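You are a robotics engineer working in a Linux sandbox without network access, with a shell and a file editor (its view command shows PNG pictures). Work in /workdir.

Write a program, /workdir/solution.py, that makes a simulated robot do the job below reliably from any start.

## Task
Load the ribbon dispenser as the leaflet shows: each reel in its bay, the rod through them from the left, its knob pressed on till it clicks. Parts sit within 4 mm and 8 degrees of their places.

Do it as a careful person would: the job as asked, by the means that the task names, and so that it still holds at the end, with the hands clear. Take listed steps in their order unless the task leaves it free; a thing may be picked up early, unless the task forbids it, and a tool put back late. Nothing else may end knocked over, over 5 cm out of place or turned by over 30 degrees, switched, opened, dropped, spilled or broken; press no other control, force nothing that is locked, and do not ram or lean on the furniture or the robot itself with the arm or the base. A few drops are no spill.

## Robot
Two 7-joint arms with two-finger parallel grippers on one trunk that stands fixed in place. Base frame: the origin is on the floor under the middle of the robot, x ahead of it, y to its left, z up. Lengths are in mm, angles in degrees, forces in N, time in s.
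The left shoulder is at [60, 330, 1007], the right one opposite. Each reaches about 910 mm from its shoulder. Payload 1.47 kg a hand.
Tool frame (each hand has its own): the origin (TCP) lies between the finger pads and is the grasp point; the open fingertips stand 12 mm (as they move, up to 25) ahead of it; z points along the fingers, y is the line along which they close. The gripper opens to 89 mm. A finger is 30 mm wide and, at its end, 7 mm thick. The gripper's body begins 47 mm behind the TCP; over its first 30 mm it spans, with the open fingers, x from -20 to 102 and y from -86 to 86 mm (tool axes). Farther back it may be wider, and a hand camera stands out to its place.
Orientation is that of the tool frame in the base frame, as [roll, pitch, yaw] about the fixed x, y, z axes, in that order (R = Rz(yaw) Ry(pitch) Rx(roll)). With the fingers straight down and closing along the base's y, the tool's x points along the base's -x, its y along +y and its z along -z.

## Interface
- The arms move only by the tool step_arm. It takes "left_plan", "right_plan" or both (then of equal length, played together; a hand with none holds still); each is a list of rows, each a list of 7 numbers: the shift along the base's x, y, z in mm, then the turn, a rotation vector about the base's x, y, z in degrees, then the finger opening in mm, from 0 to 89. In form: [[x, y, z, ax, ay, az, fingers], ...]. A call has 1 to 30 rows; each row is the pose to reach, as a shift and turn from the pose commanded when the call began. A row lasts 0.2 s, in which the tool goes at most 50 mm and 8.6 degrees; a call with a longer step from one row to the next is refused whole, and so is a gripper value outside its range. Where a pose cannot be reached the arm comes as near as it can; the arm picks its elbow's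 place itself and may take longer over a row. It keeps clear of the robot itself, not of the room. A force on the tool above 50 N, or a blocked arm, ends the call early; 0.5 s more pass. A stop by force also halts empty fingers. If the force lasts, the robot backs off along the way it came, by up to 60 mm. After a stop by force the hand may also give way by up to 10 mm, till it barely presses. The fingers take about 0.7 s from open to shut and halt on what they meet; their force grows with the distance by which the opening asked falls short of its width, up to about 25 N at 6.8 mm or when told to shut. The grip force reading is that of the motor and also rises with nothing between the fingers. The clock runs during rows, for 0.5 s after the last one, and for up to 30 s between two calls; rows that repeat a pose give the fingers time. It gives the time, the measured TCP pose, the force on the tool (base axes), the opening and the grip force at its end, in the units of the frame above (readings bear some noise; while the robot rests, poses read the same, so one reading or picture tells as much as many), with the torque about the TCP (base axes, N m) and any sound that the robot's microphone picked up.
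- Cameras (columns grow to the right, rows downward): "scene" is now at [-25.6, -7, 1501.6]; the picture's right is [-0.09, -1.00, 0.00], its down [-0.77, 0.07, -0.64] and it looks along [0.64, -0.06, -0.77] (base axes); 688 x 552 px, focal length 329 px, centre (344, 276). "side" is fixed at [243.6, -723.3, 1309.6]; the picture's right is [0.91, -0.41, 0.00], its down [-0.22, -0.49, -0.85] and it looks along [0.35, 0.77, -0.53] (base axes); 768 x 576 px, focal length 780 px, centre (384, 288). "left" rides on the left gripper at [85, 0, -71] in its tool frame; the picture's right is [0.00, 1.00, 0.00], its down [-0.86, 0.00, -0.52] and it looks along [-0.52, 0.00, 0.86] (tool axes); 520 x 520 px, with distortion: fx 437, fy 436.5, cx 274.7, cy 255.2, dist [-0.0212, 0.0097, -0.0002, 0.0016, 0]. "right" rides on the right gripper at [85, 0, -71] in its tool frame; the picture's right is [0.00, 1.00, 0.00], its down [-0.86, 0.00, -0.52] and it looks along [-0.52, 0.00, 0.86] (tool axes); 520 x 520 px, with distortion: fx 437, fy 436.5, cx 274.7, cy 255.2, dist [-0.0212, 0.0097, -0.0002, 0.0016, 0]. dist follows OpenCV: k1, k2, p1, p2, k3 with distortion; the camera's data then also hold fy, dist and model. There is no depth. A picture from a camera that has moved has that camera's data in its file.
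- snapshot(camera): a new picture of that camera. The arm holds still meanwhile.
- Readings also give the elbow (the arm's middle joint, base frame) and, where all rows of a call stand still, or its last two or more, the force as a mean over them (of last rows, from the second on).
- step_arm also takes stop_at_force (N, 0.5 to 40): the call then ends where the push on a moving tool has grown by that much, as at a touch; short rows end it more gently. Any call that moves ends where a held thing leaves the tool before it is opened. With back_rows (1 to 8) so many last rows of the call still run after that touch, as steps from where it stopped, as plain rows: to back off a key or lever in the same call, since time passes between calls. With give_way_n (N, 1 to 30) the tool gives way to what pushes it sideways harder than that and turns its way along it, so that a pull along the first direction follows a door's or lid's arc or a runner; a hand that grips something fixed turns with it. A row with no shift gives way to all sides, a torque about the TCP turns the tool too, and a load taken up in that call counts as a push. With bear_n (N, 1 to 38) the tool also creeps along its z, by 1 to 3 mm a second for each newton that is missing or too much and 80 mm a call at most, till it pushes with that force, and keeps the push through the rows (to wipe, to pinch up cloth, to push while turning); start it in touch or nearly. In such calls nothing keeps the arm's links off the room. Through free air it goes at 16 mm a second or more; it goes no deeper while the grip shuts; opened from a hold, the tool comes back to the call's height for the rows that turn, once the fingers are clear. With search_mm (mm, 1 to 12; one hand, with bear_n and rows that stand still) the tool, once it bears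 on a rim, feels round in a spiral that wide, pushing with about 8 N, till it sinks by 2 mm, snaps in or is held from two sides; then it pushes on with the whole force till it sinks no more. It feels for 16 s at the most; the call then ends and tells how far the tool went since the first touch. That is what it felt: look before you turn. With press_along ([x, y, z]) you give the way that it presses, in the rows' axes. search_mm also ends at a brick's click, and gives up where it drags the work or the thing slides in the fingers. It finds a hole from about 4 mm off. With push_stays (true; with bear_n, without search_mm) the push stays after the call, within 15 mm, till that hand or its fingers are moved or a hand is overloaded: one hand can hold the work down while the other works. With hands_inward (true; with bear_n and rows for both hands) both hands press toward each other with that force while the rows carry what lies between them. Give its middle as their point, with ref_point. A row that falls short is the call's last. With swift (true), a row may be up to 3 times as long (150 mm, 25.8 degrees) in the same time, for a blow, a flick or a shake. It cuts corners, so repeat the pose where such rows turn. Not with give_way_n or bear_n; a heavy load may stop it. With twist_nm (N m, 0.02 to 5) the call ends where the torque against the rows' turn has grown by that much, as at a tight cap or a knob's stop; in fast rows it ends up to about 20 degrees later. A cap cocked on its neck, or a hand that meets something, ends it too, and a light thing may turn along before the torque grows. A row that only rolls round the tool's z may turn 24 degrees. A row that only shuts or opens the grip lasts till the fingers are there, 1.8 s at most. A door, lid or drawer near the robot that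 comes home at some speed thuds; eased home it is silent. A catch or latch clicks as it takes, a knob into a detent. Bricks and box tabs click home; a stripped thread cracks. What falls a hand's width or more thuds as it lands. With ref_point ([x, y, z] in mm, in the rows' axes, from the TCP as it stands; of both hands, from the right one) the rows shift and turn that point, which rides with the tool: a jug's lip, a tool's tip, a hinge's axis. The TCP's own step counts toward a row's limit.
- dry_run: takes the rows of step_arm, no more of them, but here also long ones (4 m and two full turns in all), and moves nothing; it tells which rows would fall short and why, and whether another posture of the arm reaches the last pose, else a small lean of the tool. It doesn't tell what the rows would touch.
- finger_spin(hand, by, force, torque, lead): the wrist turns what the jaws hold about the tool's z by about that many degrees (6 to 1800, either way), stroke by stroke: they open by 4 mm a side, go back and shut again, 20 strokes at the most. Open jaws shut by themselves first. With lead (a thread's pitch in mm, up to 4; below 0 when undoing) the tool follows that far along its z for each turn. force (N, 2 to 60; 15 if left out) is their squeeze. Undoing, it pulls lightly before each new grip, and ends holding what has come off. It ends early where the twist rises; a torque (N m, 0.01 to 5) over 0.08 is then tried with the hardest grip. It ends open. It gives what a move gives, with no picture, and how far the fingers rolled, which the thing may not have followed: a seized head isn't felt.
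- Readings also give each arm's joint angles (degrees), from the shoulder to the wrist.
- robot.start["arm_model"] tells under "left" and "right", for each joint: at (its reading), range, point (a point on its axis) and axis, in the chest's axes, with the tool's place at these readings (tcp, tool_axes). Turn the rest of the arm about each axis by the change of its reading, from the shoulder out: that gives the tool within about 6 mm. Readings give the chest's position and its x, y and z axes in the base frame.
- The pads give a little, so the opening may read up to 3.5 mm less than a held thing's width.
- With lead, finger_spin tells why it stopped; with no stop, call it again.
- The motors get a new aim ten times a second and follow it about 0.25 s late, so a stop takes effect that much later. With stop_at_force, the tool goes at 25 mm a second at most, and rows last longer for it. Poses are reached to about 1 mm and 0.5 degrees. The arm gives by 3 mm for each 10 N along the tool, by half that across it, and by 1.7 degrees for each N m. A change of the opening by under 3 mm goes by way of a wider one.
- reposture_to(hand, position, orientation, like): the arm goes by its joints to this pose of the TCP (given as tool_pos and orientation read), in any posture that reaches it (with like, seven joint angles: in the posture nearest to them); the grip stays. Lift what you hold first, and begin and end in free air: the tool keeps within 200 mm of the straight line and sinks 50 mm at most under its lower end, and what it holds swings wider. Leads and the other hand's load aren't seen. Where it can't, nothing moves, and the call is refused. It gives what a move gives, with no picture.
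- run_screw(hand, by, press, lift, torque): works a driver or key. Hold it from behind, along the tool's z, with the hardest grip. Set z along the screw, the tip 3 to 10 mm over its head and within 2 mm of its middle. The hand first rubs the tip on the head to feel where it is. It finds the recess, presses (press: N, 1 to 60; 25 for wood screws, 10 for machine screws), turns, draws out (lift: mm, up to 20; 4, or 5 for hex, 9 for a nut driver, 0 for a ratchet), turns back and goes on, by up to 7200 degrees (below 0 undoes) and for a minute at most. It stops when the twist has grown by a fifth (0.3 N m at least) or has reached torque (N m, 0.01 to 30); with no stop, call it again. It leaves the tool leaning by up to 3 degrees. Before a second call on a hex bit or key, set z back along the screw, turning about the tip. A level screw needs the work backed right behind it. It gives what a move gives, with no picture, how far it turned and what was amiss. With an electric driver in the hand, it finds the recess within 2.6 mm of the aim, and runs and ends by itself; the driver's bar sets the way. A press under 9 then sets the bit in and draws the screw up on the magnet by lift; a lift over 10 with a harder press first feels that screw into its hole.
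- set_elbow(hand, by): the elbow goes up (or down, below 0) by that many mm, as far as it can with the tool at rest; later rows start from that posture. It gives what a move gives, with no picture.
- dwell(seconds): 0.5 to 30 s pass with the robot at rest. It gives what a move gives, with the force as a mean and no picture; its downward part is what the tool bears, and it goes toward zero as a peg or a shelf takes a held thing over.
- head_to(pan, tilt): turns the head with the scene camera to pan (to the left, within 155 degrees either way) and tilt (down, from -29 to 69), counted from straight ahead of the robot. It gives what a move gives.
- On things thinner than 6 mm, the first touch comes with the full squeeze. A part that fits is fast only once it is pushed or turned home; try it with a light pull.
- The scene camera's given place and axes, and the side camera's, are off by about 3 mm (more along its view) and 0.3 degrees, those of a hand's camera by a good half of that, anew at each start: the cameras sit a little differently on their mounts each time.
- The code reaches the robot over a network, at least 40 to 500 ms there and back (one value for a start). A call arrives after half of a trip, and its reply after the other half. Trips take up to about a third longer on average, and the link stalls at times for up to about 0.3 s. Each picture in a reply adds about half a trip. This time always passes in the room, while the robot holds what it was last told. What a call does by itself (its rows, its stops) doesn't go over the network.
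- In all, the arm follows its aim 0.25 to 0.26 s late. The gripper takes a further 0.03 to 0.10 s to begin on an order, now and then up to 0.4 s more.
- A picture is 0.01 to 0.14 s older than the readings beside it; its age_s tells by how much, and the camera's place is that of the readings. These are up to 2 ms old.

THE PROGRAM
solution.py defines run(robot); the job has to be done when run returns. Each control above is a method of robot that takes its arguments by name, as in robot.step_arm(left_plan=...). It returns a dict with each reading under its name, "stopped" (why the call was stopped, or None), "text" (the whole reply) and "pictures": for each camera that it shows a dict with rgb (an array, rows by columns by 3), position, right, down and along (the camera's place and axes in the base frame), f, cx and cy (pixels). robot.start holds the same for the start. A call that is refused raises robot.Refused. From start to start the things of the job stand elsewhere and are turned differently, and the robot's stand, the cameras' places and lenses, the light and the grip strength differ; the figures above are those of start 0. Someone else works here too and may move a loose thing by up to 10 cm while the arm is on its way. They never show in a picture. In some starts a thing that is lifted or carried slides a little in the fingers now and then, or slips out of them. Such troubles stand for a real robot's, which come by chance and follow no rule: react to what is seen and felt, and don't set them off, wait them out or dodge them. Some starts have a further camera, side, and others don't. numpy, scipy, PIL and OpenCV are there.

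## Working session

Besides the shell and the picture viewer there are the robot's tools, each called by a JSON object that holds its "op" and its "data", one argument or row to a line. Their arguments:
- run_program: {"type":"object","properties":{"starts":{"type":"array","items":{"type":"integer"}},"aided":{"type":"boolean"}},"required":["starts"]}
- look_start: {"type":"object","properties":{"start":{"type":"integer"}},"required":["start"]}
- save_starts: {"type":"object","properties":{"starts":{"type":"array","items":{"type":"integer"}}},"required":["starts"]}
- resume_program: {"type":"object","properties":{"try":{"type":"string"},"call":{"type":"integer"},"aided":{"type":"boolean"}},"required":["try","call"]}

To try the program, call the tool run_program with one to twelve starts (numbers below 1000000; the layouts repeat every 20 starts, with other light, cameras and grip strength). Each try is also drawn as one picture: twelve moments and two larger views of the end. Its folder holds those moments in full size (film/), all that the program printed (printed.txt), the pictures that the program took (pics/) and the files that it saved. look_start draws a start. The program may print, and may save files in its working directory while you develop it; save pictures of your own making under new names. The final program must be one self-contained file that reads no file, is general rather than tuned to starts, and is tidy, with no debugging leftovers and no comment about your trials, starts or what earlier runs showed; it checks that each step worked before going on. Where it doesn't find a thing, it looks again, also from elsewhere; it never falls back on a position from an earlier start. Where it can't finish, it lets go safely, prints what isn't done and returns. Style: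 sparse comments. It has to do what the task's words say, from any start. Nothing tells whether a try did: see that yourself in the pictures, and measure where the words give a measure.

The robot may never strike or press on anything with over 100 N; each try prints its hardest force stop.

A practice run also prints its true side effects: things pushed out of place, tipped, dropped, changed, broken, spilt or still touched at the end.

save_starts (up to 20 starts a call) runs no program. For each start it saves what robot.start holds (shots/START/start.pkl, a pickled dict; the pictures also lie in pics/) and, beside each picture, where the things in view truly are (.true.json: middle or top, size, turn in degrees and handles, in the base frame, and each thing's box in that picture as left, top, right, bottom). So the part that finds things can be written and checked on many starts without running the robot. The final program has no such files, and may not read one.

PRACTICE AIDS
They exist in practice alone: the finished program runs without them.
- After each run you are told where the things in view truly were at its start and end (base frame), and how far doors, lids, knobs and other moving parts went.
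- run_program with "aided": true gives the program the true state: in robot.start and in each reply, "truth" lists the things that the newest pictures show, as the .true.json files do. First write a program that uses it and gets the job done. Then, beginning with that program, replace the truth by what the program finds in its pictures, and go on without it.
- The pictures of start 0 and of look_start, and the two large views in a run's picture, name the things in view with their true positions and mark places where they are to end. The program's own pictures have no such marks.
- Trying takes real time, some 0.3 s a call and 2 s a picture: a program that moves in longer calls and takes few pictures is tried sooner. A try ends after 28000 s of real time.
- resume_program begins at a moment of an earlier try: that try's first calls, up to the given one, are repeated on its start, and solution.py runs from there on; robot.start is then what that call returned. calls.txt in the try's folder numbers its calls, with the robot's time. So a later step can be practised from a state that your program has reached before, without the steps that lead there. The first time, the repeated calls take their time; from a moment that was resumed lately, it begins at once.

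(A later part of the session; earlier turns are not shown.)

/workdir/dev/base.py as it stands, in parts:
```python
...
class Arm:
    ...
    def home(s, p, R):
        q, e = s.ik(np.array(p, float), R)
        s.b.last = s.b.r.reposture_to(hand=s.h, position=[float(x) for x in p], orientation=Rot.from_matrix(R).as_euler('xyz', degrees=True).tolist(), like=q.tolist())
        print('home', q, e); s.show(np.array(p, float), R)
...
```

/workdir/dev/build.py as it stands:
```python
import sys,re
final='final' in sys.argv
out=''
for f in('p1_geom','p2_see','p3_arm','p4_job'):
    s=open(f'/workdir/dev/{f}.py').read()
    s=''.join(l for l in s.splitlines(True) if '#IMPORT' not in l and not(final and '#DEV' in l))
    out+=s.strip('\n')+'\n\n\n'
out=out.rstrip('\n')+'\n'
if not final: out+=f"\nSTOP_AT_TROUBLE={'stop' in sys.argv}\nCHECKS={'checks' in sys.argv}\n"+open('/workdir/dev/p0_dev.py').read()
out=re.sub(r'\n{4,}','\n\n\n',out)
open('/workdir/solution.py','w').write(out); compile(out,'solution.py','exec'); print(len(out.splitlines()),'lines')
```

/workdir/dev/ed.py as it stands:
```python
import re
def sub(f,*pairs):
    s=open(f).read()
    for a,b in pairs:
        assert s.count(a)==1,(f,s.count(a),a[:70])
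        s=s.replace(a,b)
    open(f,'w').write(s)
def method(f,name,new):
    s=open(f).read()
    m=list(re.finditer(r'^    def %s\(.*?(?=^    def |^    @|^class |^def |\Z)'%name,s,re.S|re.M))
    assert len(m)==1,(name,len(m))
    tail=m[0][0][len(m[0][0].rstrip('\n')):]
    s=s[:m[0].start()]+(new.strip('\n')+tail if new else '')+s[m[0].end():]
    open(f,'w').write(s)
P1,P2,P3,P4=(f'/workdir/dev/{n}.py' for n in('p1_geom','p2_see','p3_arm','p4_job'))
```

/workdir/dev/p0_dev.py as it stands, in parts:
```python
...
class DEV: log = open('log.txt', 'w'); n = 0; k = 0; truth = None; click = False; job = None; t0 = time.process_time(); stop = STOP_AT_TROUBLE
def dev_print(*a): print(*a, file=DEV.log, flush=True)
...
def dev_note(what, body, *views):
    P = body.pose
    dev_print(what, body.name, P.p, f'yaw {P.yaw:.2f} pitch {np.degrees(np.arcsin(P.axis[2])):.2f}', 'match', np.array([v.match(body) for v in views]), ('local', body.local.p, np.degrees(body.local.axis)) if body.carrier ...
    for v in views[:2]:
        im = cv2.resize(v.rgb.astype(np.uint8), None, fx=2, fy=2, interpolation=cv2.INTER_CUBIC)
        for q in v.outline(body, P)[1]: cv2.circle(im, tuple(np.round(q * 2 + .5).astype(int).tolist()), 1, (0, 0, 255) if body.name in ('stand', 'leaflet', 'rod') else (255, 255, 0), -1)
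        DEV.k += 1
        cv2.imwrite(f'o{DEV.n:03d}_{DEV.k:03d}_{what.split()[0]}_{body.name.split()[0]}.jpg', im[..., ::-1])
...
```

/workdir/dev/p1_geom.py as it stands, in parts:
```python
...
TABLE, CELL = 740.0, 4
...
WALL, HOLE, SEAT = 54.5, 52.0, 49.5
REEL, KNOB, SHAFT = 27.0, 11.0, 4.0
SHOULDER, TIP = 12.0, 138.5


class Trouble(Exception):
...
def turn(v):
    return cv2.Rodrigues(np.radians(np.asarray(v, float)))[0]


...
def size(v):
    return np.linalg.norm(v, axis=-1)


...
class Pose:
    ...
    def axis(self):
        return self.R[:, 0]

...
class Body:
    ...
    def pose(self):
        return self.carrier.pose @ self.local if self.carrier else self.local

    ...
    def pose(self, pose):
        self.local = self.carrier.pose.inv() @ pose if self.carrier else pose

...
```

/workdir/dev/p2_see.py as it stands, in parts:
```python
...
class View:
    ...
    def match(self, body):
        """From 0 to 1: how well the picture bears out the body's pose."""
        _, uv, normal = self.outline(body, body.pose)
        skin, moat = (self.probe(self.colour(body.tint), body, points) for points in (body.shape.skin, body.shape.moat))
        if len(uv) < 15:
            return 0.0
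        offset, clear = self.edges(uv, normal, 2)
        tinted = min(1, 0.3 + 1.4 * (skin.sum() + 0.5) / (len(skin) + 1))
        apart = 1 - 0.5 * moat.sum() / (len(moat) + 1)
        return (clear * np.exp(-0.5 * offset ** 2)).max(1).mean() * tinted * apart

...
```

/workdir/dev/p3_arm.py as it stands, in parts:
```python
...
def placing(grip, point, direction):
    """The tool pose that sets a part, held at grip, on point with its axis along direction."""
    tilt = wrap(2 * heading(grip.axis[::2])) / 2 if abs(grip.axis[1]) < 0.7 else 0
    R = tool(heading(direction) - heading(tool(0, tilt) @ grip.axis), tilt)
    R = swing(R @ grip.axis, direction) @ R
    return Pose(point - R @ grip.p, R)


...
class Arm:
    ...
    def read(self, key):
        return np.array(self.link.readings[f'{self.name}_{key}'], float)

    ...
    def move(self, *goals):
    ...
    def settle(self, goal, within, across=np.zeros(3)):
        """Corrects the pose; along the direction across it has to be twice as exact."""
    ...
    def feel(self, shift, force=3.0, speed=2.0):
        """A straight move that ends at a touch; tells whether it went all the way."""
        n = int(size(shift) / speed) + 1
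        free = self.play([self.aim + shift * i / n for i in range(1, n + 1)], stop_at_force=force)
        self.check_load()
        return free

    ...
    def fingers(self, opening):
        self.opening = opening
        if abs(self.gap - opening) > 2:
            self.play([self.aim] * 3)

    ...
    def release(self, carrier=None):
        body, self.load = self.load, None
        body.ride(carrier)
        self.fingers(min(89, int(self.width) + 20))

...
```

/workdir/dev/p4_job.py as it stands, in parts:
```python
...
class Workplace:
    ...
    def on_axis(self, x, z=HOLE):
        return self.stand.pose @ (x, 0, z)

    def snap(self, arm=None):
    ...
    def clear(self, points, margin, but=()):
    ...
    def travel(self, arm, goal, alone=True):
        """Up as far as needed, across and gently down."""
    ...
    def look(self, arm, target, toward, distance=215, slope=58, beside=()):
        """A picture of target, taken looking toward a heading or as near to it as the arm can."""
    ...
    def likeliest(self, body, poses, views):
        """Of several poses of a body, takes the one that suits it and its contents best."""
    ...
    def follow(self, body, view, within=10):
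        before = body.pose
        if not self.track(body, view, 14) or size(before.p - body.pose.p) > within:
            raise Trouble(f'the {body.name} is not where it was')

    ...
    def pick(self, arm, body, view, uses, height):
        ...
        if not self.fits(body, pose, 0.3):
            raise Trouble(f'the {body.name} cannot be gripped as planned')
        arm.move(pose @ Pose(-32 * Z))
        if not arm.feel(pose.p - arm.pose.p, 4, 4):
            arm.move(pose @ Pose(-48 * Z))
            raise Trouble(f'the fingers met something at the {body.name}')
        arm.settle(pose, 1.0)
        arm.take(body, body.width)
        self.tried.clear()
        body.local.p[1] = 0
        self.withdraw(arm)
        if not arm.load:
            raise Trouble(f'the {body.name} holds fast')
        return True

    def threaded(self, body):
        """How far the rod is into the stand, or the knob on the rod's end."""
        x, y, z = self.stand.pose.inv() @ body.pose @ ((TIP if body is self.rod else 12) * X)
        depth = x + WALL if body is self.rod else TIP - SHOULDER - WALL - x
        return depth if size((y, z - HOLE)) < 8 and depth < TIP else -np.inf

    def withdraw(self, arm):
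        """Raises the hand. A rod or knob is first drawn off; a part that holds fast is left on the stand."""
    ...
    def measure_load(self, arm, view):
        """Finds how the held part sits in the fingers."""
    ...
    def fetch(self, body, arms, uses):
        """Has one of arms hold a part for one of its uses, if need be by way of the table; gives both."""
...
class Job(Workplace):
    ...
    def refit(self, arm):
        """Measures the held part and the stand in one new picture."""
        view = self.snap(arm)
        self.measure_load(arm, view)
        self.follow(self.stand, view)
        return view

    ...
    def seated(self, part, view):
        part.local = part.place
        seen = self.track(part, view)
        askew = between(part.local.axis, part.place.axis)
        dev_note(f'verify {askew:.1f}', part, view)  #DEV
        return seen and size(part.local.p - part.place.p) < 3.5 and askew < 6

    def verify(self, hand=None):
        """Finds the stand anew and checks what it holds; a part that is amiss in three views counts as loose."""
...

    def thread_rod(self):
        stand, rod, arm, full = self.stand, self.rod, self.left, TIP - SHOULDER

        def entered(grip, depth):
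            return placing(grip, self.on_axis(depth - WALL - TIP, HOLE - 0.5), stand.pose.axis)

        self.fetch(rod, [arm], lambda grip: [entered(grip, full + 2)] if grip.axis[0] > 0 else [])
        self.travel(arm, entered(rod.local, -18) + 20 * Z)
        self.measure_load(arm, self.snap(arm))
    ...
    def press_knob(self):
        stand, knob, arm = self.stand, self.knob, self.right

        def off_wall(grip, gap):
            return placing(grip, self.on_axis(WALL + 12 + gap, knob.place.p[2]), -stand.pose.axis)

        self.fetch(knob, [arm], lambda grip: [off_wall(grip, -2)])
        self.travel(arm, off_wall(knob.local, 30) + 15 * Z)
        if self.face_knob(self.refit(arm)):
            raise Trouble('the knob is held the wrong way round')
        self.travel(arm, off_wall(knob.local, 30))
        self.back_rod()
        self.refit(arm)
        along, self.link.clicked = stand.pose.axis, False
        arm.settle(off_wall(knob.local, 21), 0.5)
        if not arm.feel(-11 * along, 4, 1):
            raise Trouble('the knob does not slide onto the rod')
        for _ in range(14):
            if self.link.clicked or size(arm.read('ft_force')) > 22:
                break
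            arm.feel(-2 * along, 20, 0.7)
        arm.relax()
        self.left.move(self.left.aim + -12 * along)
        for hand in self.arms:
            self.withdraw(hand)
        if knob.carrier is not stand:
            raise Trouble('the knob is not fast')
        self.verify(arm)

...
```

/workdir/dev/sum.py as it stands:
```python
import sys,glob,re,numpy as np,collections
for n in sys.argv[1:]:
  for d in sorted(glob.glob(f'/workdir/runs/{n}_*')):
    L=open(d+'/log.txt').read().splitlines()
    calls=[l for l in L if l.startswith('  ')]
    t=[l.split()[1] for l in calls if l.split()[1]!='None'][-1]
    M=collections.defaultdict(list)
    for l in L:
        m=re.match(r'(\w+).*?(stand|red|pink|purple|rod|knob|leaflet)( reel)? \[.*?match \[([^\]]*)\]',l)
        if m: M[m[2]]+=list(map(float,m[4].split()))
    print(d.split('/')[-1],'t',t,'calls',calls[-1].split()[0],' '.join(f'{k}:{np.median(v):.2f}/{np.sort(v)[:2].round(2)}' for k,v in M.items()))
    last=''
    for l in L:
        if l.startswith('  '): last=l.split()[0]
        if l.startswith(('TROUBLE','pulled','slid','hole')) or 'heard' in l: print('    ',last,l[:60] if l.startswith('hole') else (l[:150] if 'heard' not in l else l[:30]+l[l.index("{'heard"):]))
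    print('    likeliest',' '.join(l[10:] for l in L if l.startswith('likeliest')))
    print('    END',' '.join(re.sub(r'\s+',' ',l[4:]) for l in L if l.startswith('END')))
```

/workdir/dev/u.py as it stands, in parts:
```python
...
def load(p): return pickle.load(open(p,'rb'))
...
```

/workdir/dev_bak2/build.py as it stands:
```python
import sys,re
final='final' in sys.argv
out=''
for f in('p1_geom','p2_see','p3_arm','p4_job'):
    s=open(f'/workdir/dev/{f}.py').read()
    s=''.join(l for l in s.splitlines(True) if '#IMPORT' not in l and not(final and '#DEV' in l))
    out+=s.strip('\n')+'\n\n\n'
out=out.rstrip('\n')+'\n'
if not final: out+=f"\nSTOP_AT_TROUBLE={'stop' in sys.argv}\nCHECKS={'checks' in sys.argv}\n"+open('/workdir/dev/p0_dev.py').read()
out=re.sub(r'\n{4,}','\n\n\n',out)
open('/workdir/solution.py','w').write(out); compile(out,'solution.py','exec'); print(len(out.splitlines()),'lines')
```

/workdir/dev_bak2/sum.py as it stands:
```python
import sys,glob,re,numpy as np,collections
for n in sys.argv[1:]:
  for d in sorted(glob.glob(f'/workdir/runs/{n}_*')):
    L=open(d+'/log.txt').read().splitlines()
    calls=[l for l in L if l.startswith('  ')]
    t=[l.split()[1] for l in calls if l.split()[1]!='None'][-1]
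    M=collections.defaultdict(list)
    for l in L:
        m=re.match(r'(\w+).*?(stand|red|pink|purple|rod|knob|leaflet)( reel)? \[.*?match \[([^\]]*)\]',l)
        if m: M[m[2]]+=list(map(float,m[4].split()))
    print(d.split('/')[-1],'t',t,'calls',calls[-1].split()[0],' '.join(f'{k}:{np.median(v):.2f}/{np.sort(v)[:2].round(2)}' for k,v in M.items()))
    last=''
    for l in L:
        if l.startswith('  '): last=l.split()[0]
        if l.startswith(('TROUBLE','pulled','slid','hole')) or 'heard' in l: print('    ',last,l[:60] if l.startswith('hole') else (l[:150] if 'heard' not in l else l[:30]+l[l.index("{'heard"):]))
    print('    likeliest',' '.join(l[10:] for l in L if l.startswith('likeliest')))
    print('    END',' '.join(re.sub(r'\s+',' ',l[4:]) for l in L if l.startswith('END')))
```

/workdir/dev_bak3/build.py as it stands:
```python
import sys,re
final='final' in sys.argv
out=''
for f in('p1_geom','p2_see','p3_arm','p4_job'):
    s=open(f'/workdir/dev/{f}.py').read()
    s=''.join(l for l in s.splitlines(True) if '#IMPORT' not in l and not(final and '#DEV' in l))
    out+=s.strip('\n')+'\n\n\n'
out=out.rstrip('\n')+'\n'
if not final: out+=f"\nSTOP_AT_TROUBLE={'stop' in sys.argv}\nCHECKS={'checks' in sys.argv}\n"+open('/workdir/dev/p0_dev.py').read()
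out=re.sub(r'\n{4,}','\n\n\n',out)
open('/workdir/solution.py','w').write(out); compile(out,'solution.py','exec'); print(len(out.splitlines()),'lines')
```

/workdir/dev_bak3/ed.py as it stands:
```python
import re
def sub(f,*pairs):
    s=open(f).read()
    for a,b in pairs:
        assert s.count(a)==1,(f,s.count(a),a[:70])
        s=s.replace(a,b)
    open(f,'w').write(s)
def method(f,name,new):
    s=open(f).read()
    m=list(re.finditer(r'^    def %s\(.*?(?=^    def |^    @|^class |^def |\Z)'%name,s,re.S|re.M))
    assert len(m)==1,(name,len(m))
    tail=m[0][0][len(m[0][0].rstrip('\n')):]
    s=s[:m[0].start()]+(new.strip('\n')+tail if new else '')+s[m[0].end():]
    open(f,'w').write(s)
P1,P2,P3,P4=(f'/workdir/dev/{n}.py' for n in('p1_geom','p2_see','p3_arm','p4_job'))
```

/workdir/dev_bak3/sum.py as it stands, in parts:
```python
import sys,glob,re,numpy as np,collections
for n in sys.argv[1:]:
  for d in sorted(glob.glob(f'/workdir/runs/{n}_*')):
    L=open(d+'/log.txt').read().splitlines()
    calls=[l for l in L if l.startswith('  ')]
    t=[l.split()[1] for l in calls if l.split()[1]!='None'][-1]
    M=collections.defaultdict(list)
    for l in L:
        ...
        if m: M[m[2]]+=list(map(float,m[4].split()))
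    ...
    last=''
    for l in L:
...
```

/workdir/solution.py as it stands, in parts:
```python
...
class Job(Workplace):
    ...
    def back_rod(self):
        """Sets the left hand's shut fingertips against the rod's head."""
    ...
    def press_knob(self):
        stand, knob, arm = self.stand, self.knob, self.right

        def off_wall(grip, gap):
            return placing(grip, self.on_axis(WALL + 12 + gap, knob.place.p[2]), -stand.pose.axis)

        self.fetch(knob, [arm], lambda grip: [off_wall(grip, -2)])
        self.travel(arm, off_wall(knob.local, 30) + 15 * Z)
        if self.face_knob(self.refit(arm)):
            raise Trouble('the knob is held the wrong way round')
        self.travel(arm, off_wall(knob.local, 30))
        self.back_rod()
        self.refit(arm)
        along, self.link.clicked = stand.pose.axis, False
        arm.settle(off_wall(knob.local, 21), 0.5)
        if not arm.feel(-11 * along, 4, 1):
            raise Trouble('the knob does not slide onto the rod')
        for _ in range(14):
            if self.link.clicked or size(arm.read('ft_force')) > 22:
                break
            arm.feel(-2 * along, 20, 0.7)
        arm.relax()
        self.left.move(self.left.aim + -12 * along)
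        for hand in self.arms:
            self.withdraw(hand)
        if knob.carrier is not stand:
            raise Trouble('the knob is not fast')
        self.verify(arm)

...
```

```bash
cd /workdir && python - <<'E'
import json,glob
r=json.load(open(sorted(glob.glob('runs/013_start4/read2*.json'))[-3]))['read']
print({k:v for k,v in r.items() if 'force' in k})
E
cd dev && python - <<'E'
from ed import *
method(P4,'thread_rod','''
    def entered(self, grip, depth, droop=0.0):
        """The tool pose that has the rod so far into the stand, with its head level with the holes."""
        return placing(grip, self.on_axis(depth - WALL - TIP), self.stand.pose.R @ turn(droop * Y) @ X)

    def sight_rod(self):
        """Brings the rod before the left wall, and measures it there from above and from the side."""
        stand, rod, arm = self.stand, self.rod, self.left
        self.travel(arm, self.entered(rod.local, -18) + 20 * Z)
        self.measure_load(arm, self.snap(arm))
        sweep = [self.entered(rod.local, depth) + up * Z for depth in (-18, 60, HOME) for up in (0, 25)]
        self.follow(stand, self.look(self.right, self.on_axis(-70, 45), stand.pose.yaw + 145, 310, 38, sweep))
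        self.travel(arm, self.entered(rod.local, -18), alone=False)
        own, view = self.snap(arm), self.snap(self.right)
        self.measure_load(arm, own)
        self.follow(stand, view)
        droops = [Pose(rod.pose.p, turn(pitch * arm.pose.R[:, 1]) @ rod.pose.R) for pitch in range(-6, 7, 2)]
        self.likeliest(rod, droops, [own, view])
        dev_note('rod', rod, own, view)  #DEV
        if min(own.match(rod), view.match(rod)) < rod.sure:
            raise Trouble('the views of the rod disagree')

    def push_rod(self, droop):
        """Pushes the rod into each wall and reel in turn; tells whether it got home."""
        stand, rod, arm = self.stand, self.rod, self.left
        arm.settle(self.entered(rod.local, -6, droop), 0.5)
        for depth in (8, 19, 42, 80, 107, HOME):
            arm.feel((depth - self.threaded(rod)) * stand.pose.axis, 9, 2.5)
            self.follow(stand, self.snap(self.right), 20)
            dev_print('pushed', depth, round(self.threaded(rod), 1), arm.read('ft_force'), arm.read('moment'))  #DEV
            if self.threaded(rod) < depth - 4:
                return False
            if size(arm.read('ft_force')) < 2:
                arm.settle(self.entered(rod.local, self.threaded(rod), droop), 0.8)
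            if depth == 80:
                # Loose for a moment, the rod lines itself up with the holes.
                arm.fingers(rod.width + 10)
                arm.fingers(0)
        return True

    def thread_rod(self):
        rod, arm = self.rod, self.left
        self.fetch(rod, [arm], lambda grip: [self.entered(grip, HOME + 2)] if grip.axis[0] > 0 else [])
        for droop in DROOPS:  #DEV
            self.sight_rod()  #DEV
            if self.push_rod(droop): break  #DEV
            self.withdraw(arm)  #DEV
        for droop in (0.5, 1.3, -0.3, 2.0, -1.0):
            self.sight_rod()
            if self.push_rod(droop):
                break
            self.withdraw(arm)
            if not arm.load:
                raise Trouble('the rod is stuck')
        else:
            raise Trouble('the rod does not go through')
        arm.release(self.stand)
        self.withdraw(arm)
        if not self.seated(rod, self.snap(self.right)):
            self.verify(self.right)
''')
sub(P4,('''        for droop in DROOPS:  #DEV
            self.sight_rod()  #DEV
            if self.push_rod(droop): break  #DEV
            self.withdraw(arm)  #DEV
''',''),
('''        self.travel(arm, self.entered(rod.local, -18) + 20 * Z)
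''','''        self.travel(arm, self.entered(rod.local, -18) + 20 * Z, alone=False)
'''),
('TIP - SHOULDER - WALL - x','HOME - WALL - x'),
('''        along, self.link.clicked = stand.pose.axis, False
        arm.settle(off_wall(knob.local, 21), 0.5)
        if not arm.feel(-11 * along, 4, 1):
            raise Trouble('the knob does not slide onto the rod')
''','''        along, self.link.clicked = stand.pose.axis, False
        if not any(slides(1.6 * aside) for aside in (0 * Z, -Z, Z, -Y, Y)):
            raise Trouble('the knob does not slide onto the rod')
'''),
('''        self.fetch(knob, [arm], lambda grip: [off_wall(grip, -2)])
''','''        def slides(aside):
            arm.settle(off_wall(knob.local, 21) + stand.pose.R @ aside, 0.5)
            if arm.feel(-11 * along, 4, 1):
                return True
            arm.move(arm.pose + (self.threaded(knob) + 3) * along)
            self.refit(arm)
            return False

        self.fetch(knob, [arm], lambda grip: [off_wall(grip, -2)])
'''),
('''        self.tried.clear()
        raise Trouble(f'no hand can grip the {body.name}')
''','''        self.tried, body.local = [], None
        raise Trouble(f'no hand can grip the {body.name}')
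'''))
sub(P1,('SHOULDER, TIP = 12.0, 138.5\n','SHOULDER, TIP = 12.0, 138.5\nHOME = TIP - SHOULDER\n'))
sub(P2,('''        if len(uv) < 15:
            return 0.0
''','''        if len(uv) < 15 or not body.level and (body.pose @ body.shape.corners)[:, 2].min() < TABLE - 8:
            return 0.0
'''))
E
grep -n "search rod" ../runs/01[23]_*/log.txt | cut -c1-170
```

```text
{'left_ft_force': [0.4, -0.3, -0.1], 'left_mean force': [0.57, 0.01, 0.21], 'left_gripper_force': 27.9, 'right_ft_force': [0.0, 0.3, -0.2], 'right_mean force': [0.25, 0.04, -0.25], 'right_gripper_force': 0.0}
../runs/012_start10/log.txt:457:search rod [650.73 220.69 766.22] yaw -79.77 pitch 0.54 match [0.74]  ([663.0, 158.0, 766.0], -47.0, 90)
../runs/012_start11/log.txt:504:search rod [556.44 241.07 766.48] yaw -89.00 pitch 0.23 match [0.78]  ([558.0, 178.0, 766.0], -56.0, 90)
../runs/012_start12/log.txt:240:search rod [618.59 193.15 766.57] yaw -76.72 pitch 0.51 match [0.74]  ([634.0, 132.0, 766.0], -44.0, 90)
../runs/012_start3/log.txt:189:search rod [642.81 332.15 766.36] yaw -68.07 pitch 0.59 match [0.77]  ([667.0, 273.0, 766.0], -35.0, 90)
../runs/012_start5/log.txt:222:search rod [579.97 157.28 766.08] yaw -78.51 pitch 0.62 match [0.77]  ([593.0, 96.0, 766.0], -46.0, 90)
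../runs/012_start6/log.txt:229:search rod [617.9  271.91 765.98] yaw -105.60 pitch -0.58 match [0.77]  ([601.0, 211.0, 766.0], -73.0, 90)
../runs/012_start8/log.txt:505:search rod [615.16 273.04 766.18] yaw -102.57 pitch -0.13 match [0.77]  ([602.0, 211.0, 766.0], -70.0, 90)
../runs/012_start8/log.txt:534:search rod [615.56 273.45 766.41] yaw -102.72 pitch 0.35 match [0.78]  ([602.0, 212.0, 766.0], 168.0, 90)
../runs/012_start9/log.txt:241:search rod [575.62 283.87 765.66] yaw -88.62 pitch 0.48 match [0.76]  ([577.0, 221.0, 766.0], -55.0, 90)
../runs/013_start10/log.txt:183:search rod [651.14 220.69 766.49] yaw -79.52 pitch 0.55 match [0.73]  ([663.0, 158.0, 766.0], -47.0, 90)
../runs/013_start11/log.txt:185:search rod [556.63 241.2  766.21] yaw -89.31 pitch 0.18 match [0.78]  ([558.0, 178.0, 766.0], -56.0, 90)
../runs/013_start13/log.txt:203:search rod [612.1  254.58 766.19] yaw -98.39 pitch -0.27 match [0.76]  ([603.0, 193.0, 766.0], -66.0, 90)
../runs/013_start14/log.txt:220:search rod [629.3  266.8  766.06] yaw -105.28 pitch -0.05 match [0.74]  ([613.0, 206.0, 766.0], -73.0, 90)
../runs/013_start15/log.txt:207:search rod [552.29 252.52 765.77] yaw -107.09 pitch -0.29 match [0.75]  ([534.0, 192.0, 766.0], -74.0, 90)
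../runs/013_start15/log.txt:237:search rod [555.86 254.08 765.66] yaw -114.17 pitch 1.49 match [0.76]  ([530.0, 197.0, 767.0], 157.0, 88)
../runs/013_start16/log.txt:179:search rod [660.76 307.31 766.25] yaw -93.00 pitch 0.10 match [0.77]  ([658.0, 244.0, 766.0], -61.0, 90)
../runs/013_start2/log.txt:173:search rod [565.61 272.53 765.97] yaw -99.23 pitch 0.12 match [0.76]  ([555.0, 210.0, 766.0], -67.0, 90)
../runs/013_start3/log.txt:190:search rod [643.12 331.98 766.1 ] yaw -68.26 pitch 0.50 match [0.77]  ([667.0, 273.0, 766.0], -35.0, 90)
../runs/013_start4/log.txt:280:search rod [633.05 323.95 766.44] yaw -99.59 pitch -0.47 match [0.71]  ([622.0, 261.0, 766.0], -67.0, 90)
../runs/013_start4/log.txt:558:search rod [765.7   63.88 732.78] yaw -94.06 pitch 4.32 match [0.5]  ([542.0, 0.0, 8.0], -102.0, 93)
../runs/013_start4/log.txt:623:search rod [761.02 147.66 738.65] yaw -85.05 pitch -4.80 match [0.51]  ([542.0, 0.0, 8.0], -102.0, 93)
../runs/013_start4/log.txt:627:search rod [754.15 149.97 742.19] yaw -90.97 pitch 2.74 match [0.45]  ([542.0, 0.0, 8.0], -102.0, 93)
../runs/013_start4/log.txt:682:search rod [ 773.45 -166.04  724.32] yaw 99.52 pitch 10.22 match [0.52]  ([542.0, 0.0, 8.0], -102.0, 93)
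../runs/013_start6/log.txt:188:search rod [618.17 272.22 765.77] yaw -105.77 pitch -0.20 match [0.77]  ([601.0, 211.0, 766.0], -73.0, 90)
../runs/013_start7/log.txt:226:search rod [505.93 256.78 766.2 ] yaw -106.04 pitch -0.22 match [0.76]  ([488.0, 196.0, 766.0], -73.0, 90)
../runs/013_start8/log.txt:193:search rod [615.44 273.13 766.16] yaw -102.71 pitch -0.05 match [0.77]  ([602.0, 211.0, 766.0], -70.0, 90)
../runs/013_start8/log.txt:226:search rod [612.22 221.25 760.26] yaw -94.88 pitch -3.65 match [0.72]  ([607.0, 159.0, 755.0], 2.0, 94)
```

```bash
cd /workdir/dev && python - <<'E'
from ed import *
sub(P4,('''            arm.settle(off_wall(knob.local, 21) + stand.pose.R @ aside, 0.5)
            if arm.feel(-11 * along, 4, 1):
                return True
            arm.move(arm.pose + (self.threaded(knob) + 3) * along)
            self.refit(arm)
            return False
''','''            self.refit(arm)
            before = off_wall(knob.local, 21) + stand.pose.R @ aside
            arm.settle(before, 0.5)
            if arm.feel(-11 * stand.pose.axis, 4, 1):
                return True
            arm.move(before)
            return False
'''),
('''        self.back_rod()
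        self.refit(arm)
''','''        self.back_rod()
'''),
("if size(arm.read('ft_force')) < 2:","if size(arm.read('mean force')) < 2:"),
("arm.read('ft_force'), arm.read('moment'))  #DEV","arm.read('mean force'), arm.read('moment'))  #DEV"))
E
cd .. && python dev/build.py && python - <<'E'
s=open('/workdir/solution.py').read()
s=s.replace("(0.5, 1.3, -0.3, 2.0, -1.0)","(-1.6, 2.4, -0.8, 1.5, 0.5)").replace("(0 * Z, -Z, Z, -Y, Y)","(2.5 * Z, -2.5 * Y, 0 * Z, -Z, Z, -Y, Y)")
open('/workdir/solution.py','w').write(s)
E
```

```text
1564 lines
```

{"op": "run_program", "data": {
  "starts": [17,18,19],
  "aided": true
}}

```text
start 17: the program ran to its end; ended at 699 s after 312 calls; force stops 0; side effects: none; picture: runs/014_start17/film.png
truly, at the start (base frame, mm): ribbon dispenser stand middle [574.0, -118.0, 774.0], turned -44.0 degrees; satin ribbon reel middle [583.0, -342.0, 777.0], turned 149.0 degrees; satin ribbon reel middle [524.0, -307.0, 777.0], turned 149.0 degrees; satin ribbon reel middle [632.0, -372.0, 777.0], turned 149.0 degrees; dispenser rod middle [549.0, 189.0, 766.0], turned -55.0 degrees; rod knob middle [604.0, 147.0, 764.0], turned 90.0 degrees; rod rest middle [577.0, 187.0, 753.0], turned -88.0 degrees; spool cradle middle [573.0, -336.0, 752.0], turned -31.0 degrees; letter peg middle [420.0, 430.0, 767.0], turned -90.0 degrees; letter peg middle [475.0, 430.0, 767.0], turned -90.0 degrees; letter peg middle [530.0, 430.0, 767.0], turned -90.0 degrees; letter rack middle [475.0, 430.0, 750.0], turned -90.0 degrees; leaflet middle [794.0, -95.0, 873.0], turned -90.0 degrees
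truly, at the end (base frame, mm): ribbon dispenser stand middle [571.0, -73.0, 774.0], turned -89.0 degrees; satin ribbon reel middle [571.0, -39.0, 789.0], turned 1.0 degrees; satin ribbon reel middle [571.0, -70.0, 789.0], turned 1.0 degrees; satin ribbon reel middle [572.0, -104.0, 789.0], turned 0.0 degrees; dispenser rod middle [571.0, -69.0, 791.0], turned 1.0 degrees; rod knob middle [572.0, -140.0, 791.0], turned -179.0 degrees; letter peg middle [420.0, 430.0, 767.0], turned -90.0 degrees; letter peg middle [475.0, 430.0, 767.0], turned -90.0 degrees; letter rack middle [475.0, 430.0, 750.0], turned -90.0 degrees; letter peg middle [530.0, 430.0, 767.0], turned -90.0 degrees; peg holder middle [475.0, 615.0, 758.0], turned -90.0 degrees; spool cradle middle [574.0, -336.0, 752.0], turned -31.0 degrees; stamp handle middle [575.0, 615.0, 790.0], turned -90.0 degrees; handle rest middle [575.0, 615.0, 749.0], turned -90.0 degrees; rod rest middle [577.0, 187.0, 753.0], turned -88.0 degrees
The dispenser is loaded.

start 18: the program ran to its end; ended at 596 s after 300 calls; force stops 0; side effects: none; picture: runs/014_start18/film.png
truly, at the start (base frame, mm): ribbon dispenser stand middle [671.0, 1.0, 774.0], turned -18.0 degrees; satin ribbon reel middle [694.0, -227.0, 777.0], turned -156.0 degrees; satin ribbon reel middle [630.0, -254.0, 777.0], turned -156.0 degrees; satin ribbon reel middle [746.0, -204.0, 777.0], turned -156.0 degrees; dispenser rod middle [605.0, 190.0, 766.0], turned -62.0 degrees; rod knob middle [655.0, 141.0, 764.0], turned 83.0 degrees; rod rest middle [633.0, 184.0, 753.0], turned -95.0 degrees
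truly, at the end (base frame, mm): ribbon dispenser stand middle [621.0, 3.0, 774.0], turned -90.0 degrees; satin ribbon reel middle [622.0, 37.0, 789.0], turned 0.0 degrees; satin ribbon reel middle [621.0, 6.0, 789.0], turned 0.0 degrees; satin ribbon reel middle [621.0, -28.0, 789.0], turned 0.0 degrees; dispenser rod middle [622.0, 6.0, 791.0], turned 0.0 degrees; rod knob middle [621.0, -65.0, 791.0], turned 180.0 degrees; letter peg middle [520.0, 480.0, 767.0], turned -90.0 degrees; letter peg middle [575.0, 480.0, 767.0], turned -90.0 degrees; letter rack middle [575.0, 480.0, 750.0], turned -90.0 degrees; letter peg middle [630.0, 480.0, 767.0], turned -90.0 degrees; peg holder middle [575.0, 665.0, 758.0], turned -90.0 degrees
The dispenser is loaded.

start 19: the program ran to its end; ended at 2318 s after 887 calls; force stops 0; side effects: none; picture: runs/014_start19/film.png
truly, at the start (base frame, mm): ribbon dispenser stand middle [699.0, -42.0, 774.0], turned -136.0 degrees; satin ribbon reel middle [750.0, -219.0, 777.0], turned -180.0 degrees; satin ribbon reel middle [681.0, -220.0, 777.0], turned -180.0 degrees; satin ribbon reel middle [807.0, -219.0, 777.0], turned -180.0 degrees; dispenser rod middle [730.0, 205.0, 766.0], turned -70.0 degrees; rod knob middle [772.0, 149.0, 764.0], turned 74.0 degrees; rod rest middle [756.0, 195.0, 753.0], turned -103.0 degrees; letter peg middle [570.0, 530.0, 767.0], turned -90.0 degrees
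truly, at the end (base frame, mm): ribbon dispenser stand middle [690.0, 1.0, 774.0], turned -87.0 degrees; satin ribbon reel middle [688.0, 34.0, 789.0], turned 3.0 degrees; satin ribbon reel middle [689.0, 4.0, 789.0], turned 3.0 degrees; satin ribbon reel middle [691.0, -30.0, 789.0], turned 3.0 degrees; dispenser rod middle [690.0, 4.0, 791.0], turned 3.0 degrees; rod knob middle [631.0, -75.0, 752.0], turned 88.0 degrees; letter peg middle [570.0, 530.0, 767.0], turned -90.0 degrees; letter peg middle [625.0, 530.0, 767.0], turned -90.0 degrees; letter rack middle [625.0, 530.0, 750.0], turned -90.0 degrees; letter peg middle [680.0, 530.0, 767.0], turned -90.0 degrees
While threading the rod: the stand is not where it was.
While pressing the knob on: the knob slipped out of the fingers.
While pressing the knob on: no hand can grip the knob.
While pressing the knob on: no hand can grip the knob.
While pressing the knob on: no hand can grip the knob.
While pressing the knob on: no hand can grip the knob.
While pressing the knob on: no hand can grip the knob.
While pressing the knob on: the knob is not where it was.
While pressing the knob on: the knob cannot be turned the right way.
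While pressing the knob on: the knob cannot be turned the right way.
While pressing the knob on: the knob cannot be turned the right way.
Stopped, since the knob cannot be turned the right way. Not done: pressing the knob on
```

```bash
cd /workdir && python dev/sum.py 014 | cut -c1-220; for s in 17 18 19; do echo == $s; grep -E "^pushed|^rod |TROUBLE" runs/014_start$s/log.txt | cut -c1-150; done
```

```text
014_start17 t 698.8 calls 312 leaflet:0.79/[0.79] stand:0.53/[0.18 0.33] red:0.64/[0.61 0.62] pink:0.67/[0.57 0.62] purple:0.65/[0.6  0.62] rod:0.62/[0.55 0.57] knob:0.65/[0.44 0.46]
     224 hole 0.30 knob [604.34 146.66 763.68] yaw 92.31 pitch -0.43 
     256 hole 0.59 knob [ 507.38 -207.32  750.64] yaw 19.85 pitch 1.2
     269 hole 0.70 knob [ 569.24 -167.83  807.18] yaw 89.40 pitch -2.
     290   290 641.8 right n3 [-0.  2. {'heard': 'snap'}
     294 pulled [67.95  1.53 54.42] True
    likeliest [0.61 0.52] [0.5  0.43] [1.63 1.4 ] [1.67 1.42] [1.13 1.13 1.13 1.13 1.15 0.85 0.7 ]
    END red reel [-35.17 -0.13 49.33] pink reel [-3.98 -0.15 48.97] purple reel [30.81 -0.03 49.02] rod [-66.34 -0.54 51.71] knob [67.7 0.2 51.78]
014_start18 t 595.8 calls 300 leaflet:0.78/[0.78] stand:0.53/[0.18 0.38] red:0.62/[0.55 0.56] pink:0.65/[0.59 0.6 ] purple:0.65/[0.59 0.62] rod:0.70/[0.61 0.67] knob:0.66/[0.35 0.43]
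     221 hole -0.15 knob [655.02 140.75 764.25] yaw 85.13 pitch -0.87
     253 hole 0.47 knob [ 593.83 -128.19  750.42] yaw 20.97 pitch 0.8
     265 hole 0.84 knob [620.39 -96.61 809.34] yaw 90.45 pitch -2.18 
     287   287 569.5 right n3 [-0.  2. {'heard': 'snap'}
     291 pulled [66.35 -0.46 53.01] True
    likeliest [0.52 0.42] [0.55 0.46] [1.64 1.36] [1.62 1.35] [1.32 1.32 1.32 1.32 1.32 1.07 0.93]
    END red reel [-34.03 -0.15 49.34] pink reel [-3.76 -0.22 48.92] purple reel [30.62 -0.07 49.03] rod [-65.31 -0.55 52.22] knob [70.33 0.98 49.53]
014_start19 t 2317.5 calls 887 leaflet:0.79/[0.79] stand:0.51/[0.14 0.2 ] red:0.61/[0.58 0.58] pink:0.66/[0.54 0.6 ] purple:0.67/[0.59 0.62] rod:0.62/[0.51 0.53] knob:0.52/[0.   0.06]
     213 TROUBLE the stand is not where it was
     329 hole -0.16 knob [772.33 148.52 764.01] yaw 76.72 pitch -0.21
     345 TROUBLE the knob slipped out of the fingers
     365 hole 0.32 knob [813.5   58.85 751.08] yaw 131.28 pitch -0.05
     365 TROUBLE no hand can grip the knob
     383 hole 0.31 knob [813.28  58.7  751.77] yaw 132.44 pitch 0.15 
     383 TROUBLE no hand can grip the knob
     402 hole 0.30 knob [813.75  59.05 751.  ] yaw 131.75 pitch 0.31 
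     402 TROUBLE no hand can grip the knob
     420 hole 0.25 knob [813.17  58.55 751.59] yaw 131.72 pitch 0.04 
     420 TROUBLE no hand can grip the knob
     439 hole 0.32 knob [813.54  58.88 751.28] yaw 131.70 pitch 0.04 
     439 TROUBLE no hand can grip the knob
     457 hole 0.29 knob [813.68  58.75 751.07] yaw 132.34 pitch 0.21 
     489 hole -0.15 knob [635.5  -84.95 749.1 ] yaw 28.11 pitch -0.07
     493 hole -0.00 knob [632.55 -84.56 752.53] yaw -113.15 pitch -8.
     497 TROUBLE the knob is not where it was
     512 hole -0.09 knob [632.82 -82.56 755.22] yaw -59.50 pitch 19.9
     515 hole -0.08 knob [633.73 -84.01 753.85] yaw -60.74 pitch 25.9
     546 hole 0.61 knob [628.19   0.63 751.68] yaw -48.72 pitch 87.78
     578 hole 0.69 knob [625.24 -76.52 752.8 ] yaw 14.87 pitch 89.49 
     609 hole 0.61 knob [626.92   2.02 752.94] yaw -44.62 pitch 87.95
     630 TROUBLE the knob cannot be turned the right way
     645 hole 0.72 knob [630.24 -76.44 751.94] yaw -18.03 pitch 87.39
     675 hole 0.72 knob [624.76 -16.46 752.39] yaw -55.05 pitch 88.18
     704 hole 0.75 knob [632.04 -76.28 752.16] yaw -38.97 pitch 87.32
     736 hole 0.85 knob [629.51 -47.72 752.69] yaw -54.48 pitch 87.85
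     756 TROUBLE the knob cannot be turned the right way
     772 hole 0.70 knob [627.53 -81.2  752.08] yaw -51.68 pitch 87.00
     802 hole 0.65 knob [625.32   1.91 753.54] yaw -112.08 pitch 89.5
     835 hole 0.65 knob [628.95 -75.27 752.15] yaw -48.76 pitch 88.32
     865 hole 0.71 knob [626.31  -3.75 752.48] yaw -51.91 pitch 88.35
     886 TROUBLE the knob cannot be turned the right way
    likeliest [0.53 0.43] [0.55 0.46] [1.63 1.36] [1.57 1.34] [1.15 1.15 1.14 1.15 0.88 0.88 0.68] [2.43 1.03] [1.15 1.16 1.15 1.16 1.16 1.15 0.83]
    END red reel [-34.25 -0.39 49.09] pink reel [-4.35 -0.45 48.79] purple reel [31.1 0.42 48.51] rod [-65.92 -0.69 52.49]
== 17
rod rod [569.85 138.1  792.2 ] yaw -90.11 pitch -0.95 match [0.6  0.55] ('local', array([ 6.68,  0.1 , 19.48]), array([57.3 , -0.09, -0.15])) ([570.0,
pushed 8 7.7 [ 0.13 -0.45 -1.09] [ 0.12  0.02 -0.03]
pushed 19 18.8 [ 0.   -0.05 -0.94] [0.05 0.   0.  ]
pushed 42 42.4 [-0.22  0.18 -0.93] [ 0.03 -0.04 -0.02]
pushed 80 80.5 [-0.19 -0.25 -0.76] [ 0.06 -0.03 -0.03]
pushed 107 107.4 [ 1.42 -0.29  0.2 ] [-0.08  0.    0.15]
pushed 126.5 125.6 [ 0.28  0.16 -0.02] [-0.08  0.    0.04]
== 18
rod rod [620.84 213.78 789.95] yaw -90.08 pitch -0.91 match [0.61 0.7 ] ('local', array([ 4.98,  0.03, 21.33]), array([57.29, -0.11, -0.59])) ([621.0,
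pushed 8 7.2 [ 0.33 -0.55 -1.94] [0.18 0.01 0.12]
pushed 19 19.5 [-0.01 -0.52 -1.9 ] [0.18 0.   0.02]
pushed 42 42.2 [ 0.3  -0.09 -1.55] [0.17 0.01 0.08]
pushed 80 79.7 [-0.26 -0.04 -2.43] [0.17 0.02 0.  ]
pushed 107 107.2 [-2.36  1.14  1.79] [-0.11  0.07 -0.02]
pushed 126.5 124.5 [-0.28  2.54  0.26] [-0.03 -0.02 -0.03]
== 19
rod rod [683.73 213.91 789.93] yaw -89.23 pitch -0.93 match [0.53 0.62] ('local', array([ 4.86,  0.03, 21.58]), array([57.3 ,  0.03, -0.07])) ([684.0,
pushed 8 7.5 [ 0.12  2.64 -0.06] [ 0.02  0.02 -0.03]
pushed 19 17.5 [ 0.23  3.04 -0.09] [-0.03  0.01  0.01]
TROUBLE the stand is not where it was
rod rod [685.57 211.59 788.17] yaw -89.56 pitch 1.15 match [0.51 0.65] ('local', array([ 5.1 ,  0.02, 20.46]), array([57.29,  0.16, -0.85])) ([686.0, 
pushed 8 8.8 [-0.34 -0.2  -1.18] [ 0.12 -0.01 -0.06]
pushed 19 19.5 [-0.89 -0.28 -1.24] [ 0.06  0.02 -0.08]
pushed 42 42.1 [-0.11 -0.06 -1.11] [ 0.09 -0.01 -0.01]
pushed 80 80.0 [-1.54 -0.46 -1.7 ] [ 0.17  0.   -0.1 ]
pushed 107 105.2 [-1.29  0.29  0.2 ] [-0.1   0.02 -0.15]
pushed 126.5 125.5 [-1.66  2.14  0.28] [-0.06  0.07 -0.12]
TROUBLE the knob slipped out of the fingers
TROUBLE no hand can grip the knob
TROUBLE no hand can grip the knob
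TROUBLE no hand can grip the knob
TROUBLE no hand can grip the knob
TROUBLE no hand can grip the knob
TROUBLE the knob is not where it was
TROUBLE the knob cannot be turned the right way
TROUBLE the knob cannot be turned the right way
TROUBLE the knob cannot be turned the right way
```

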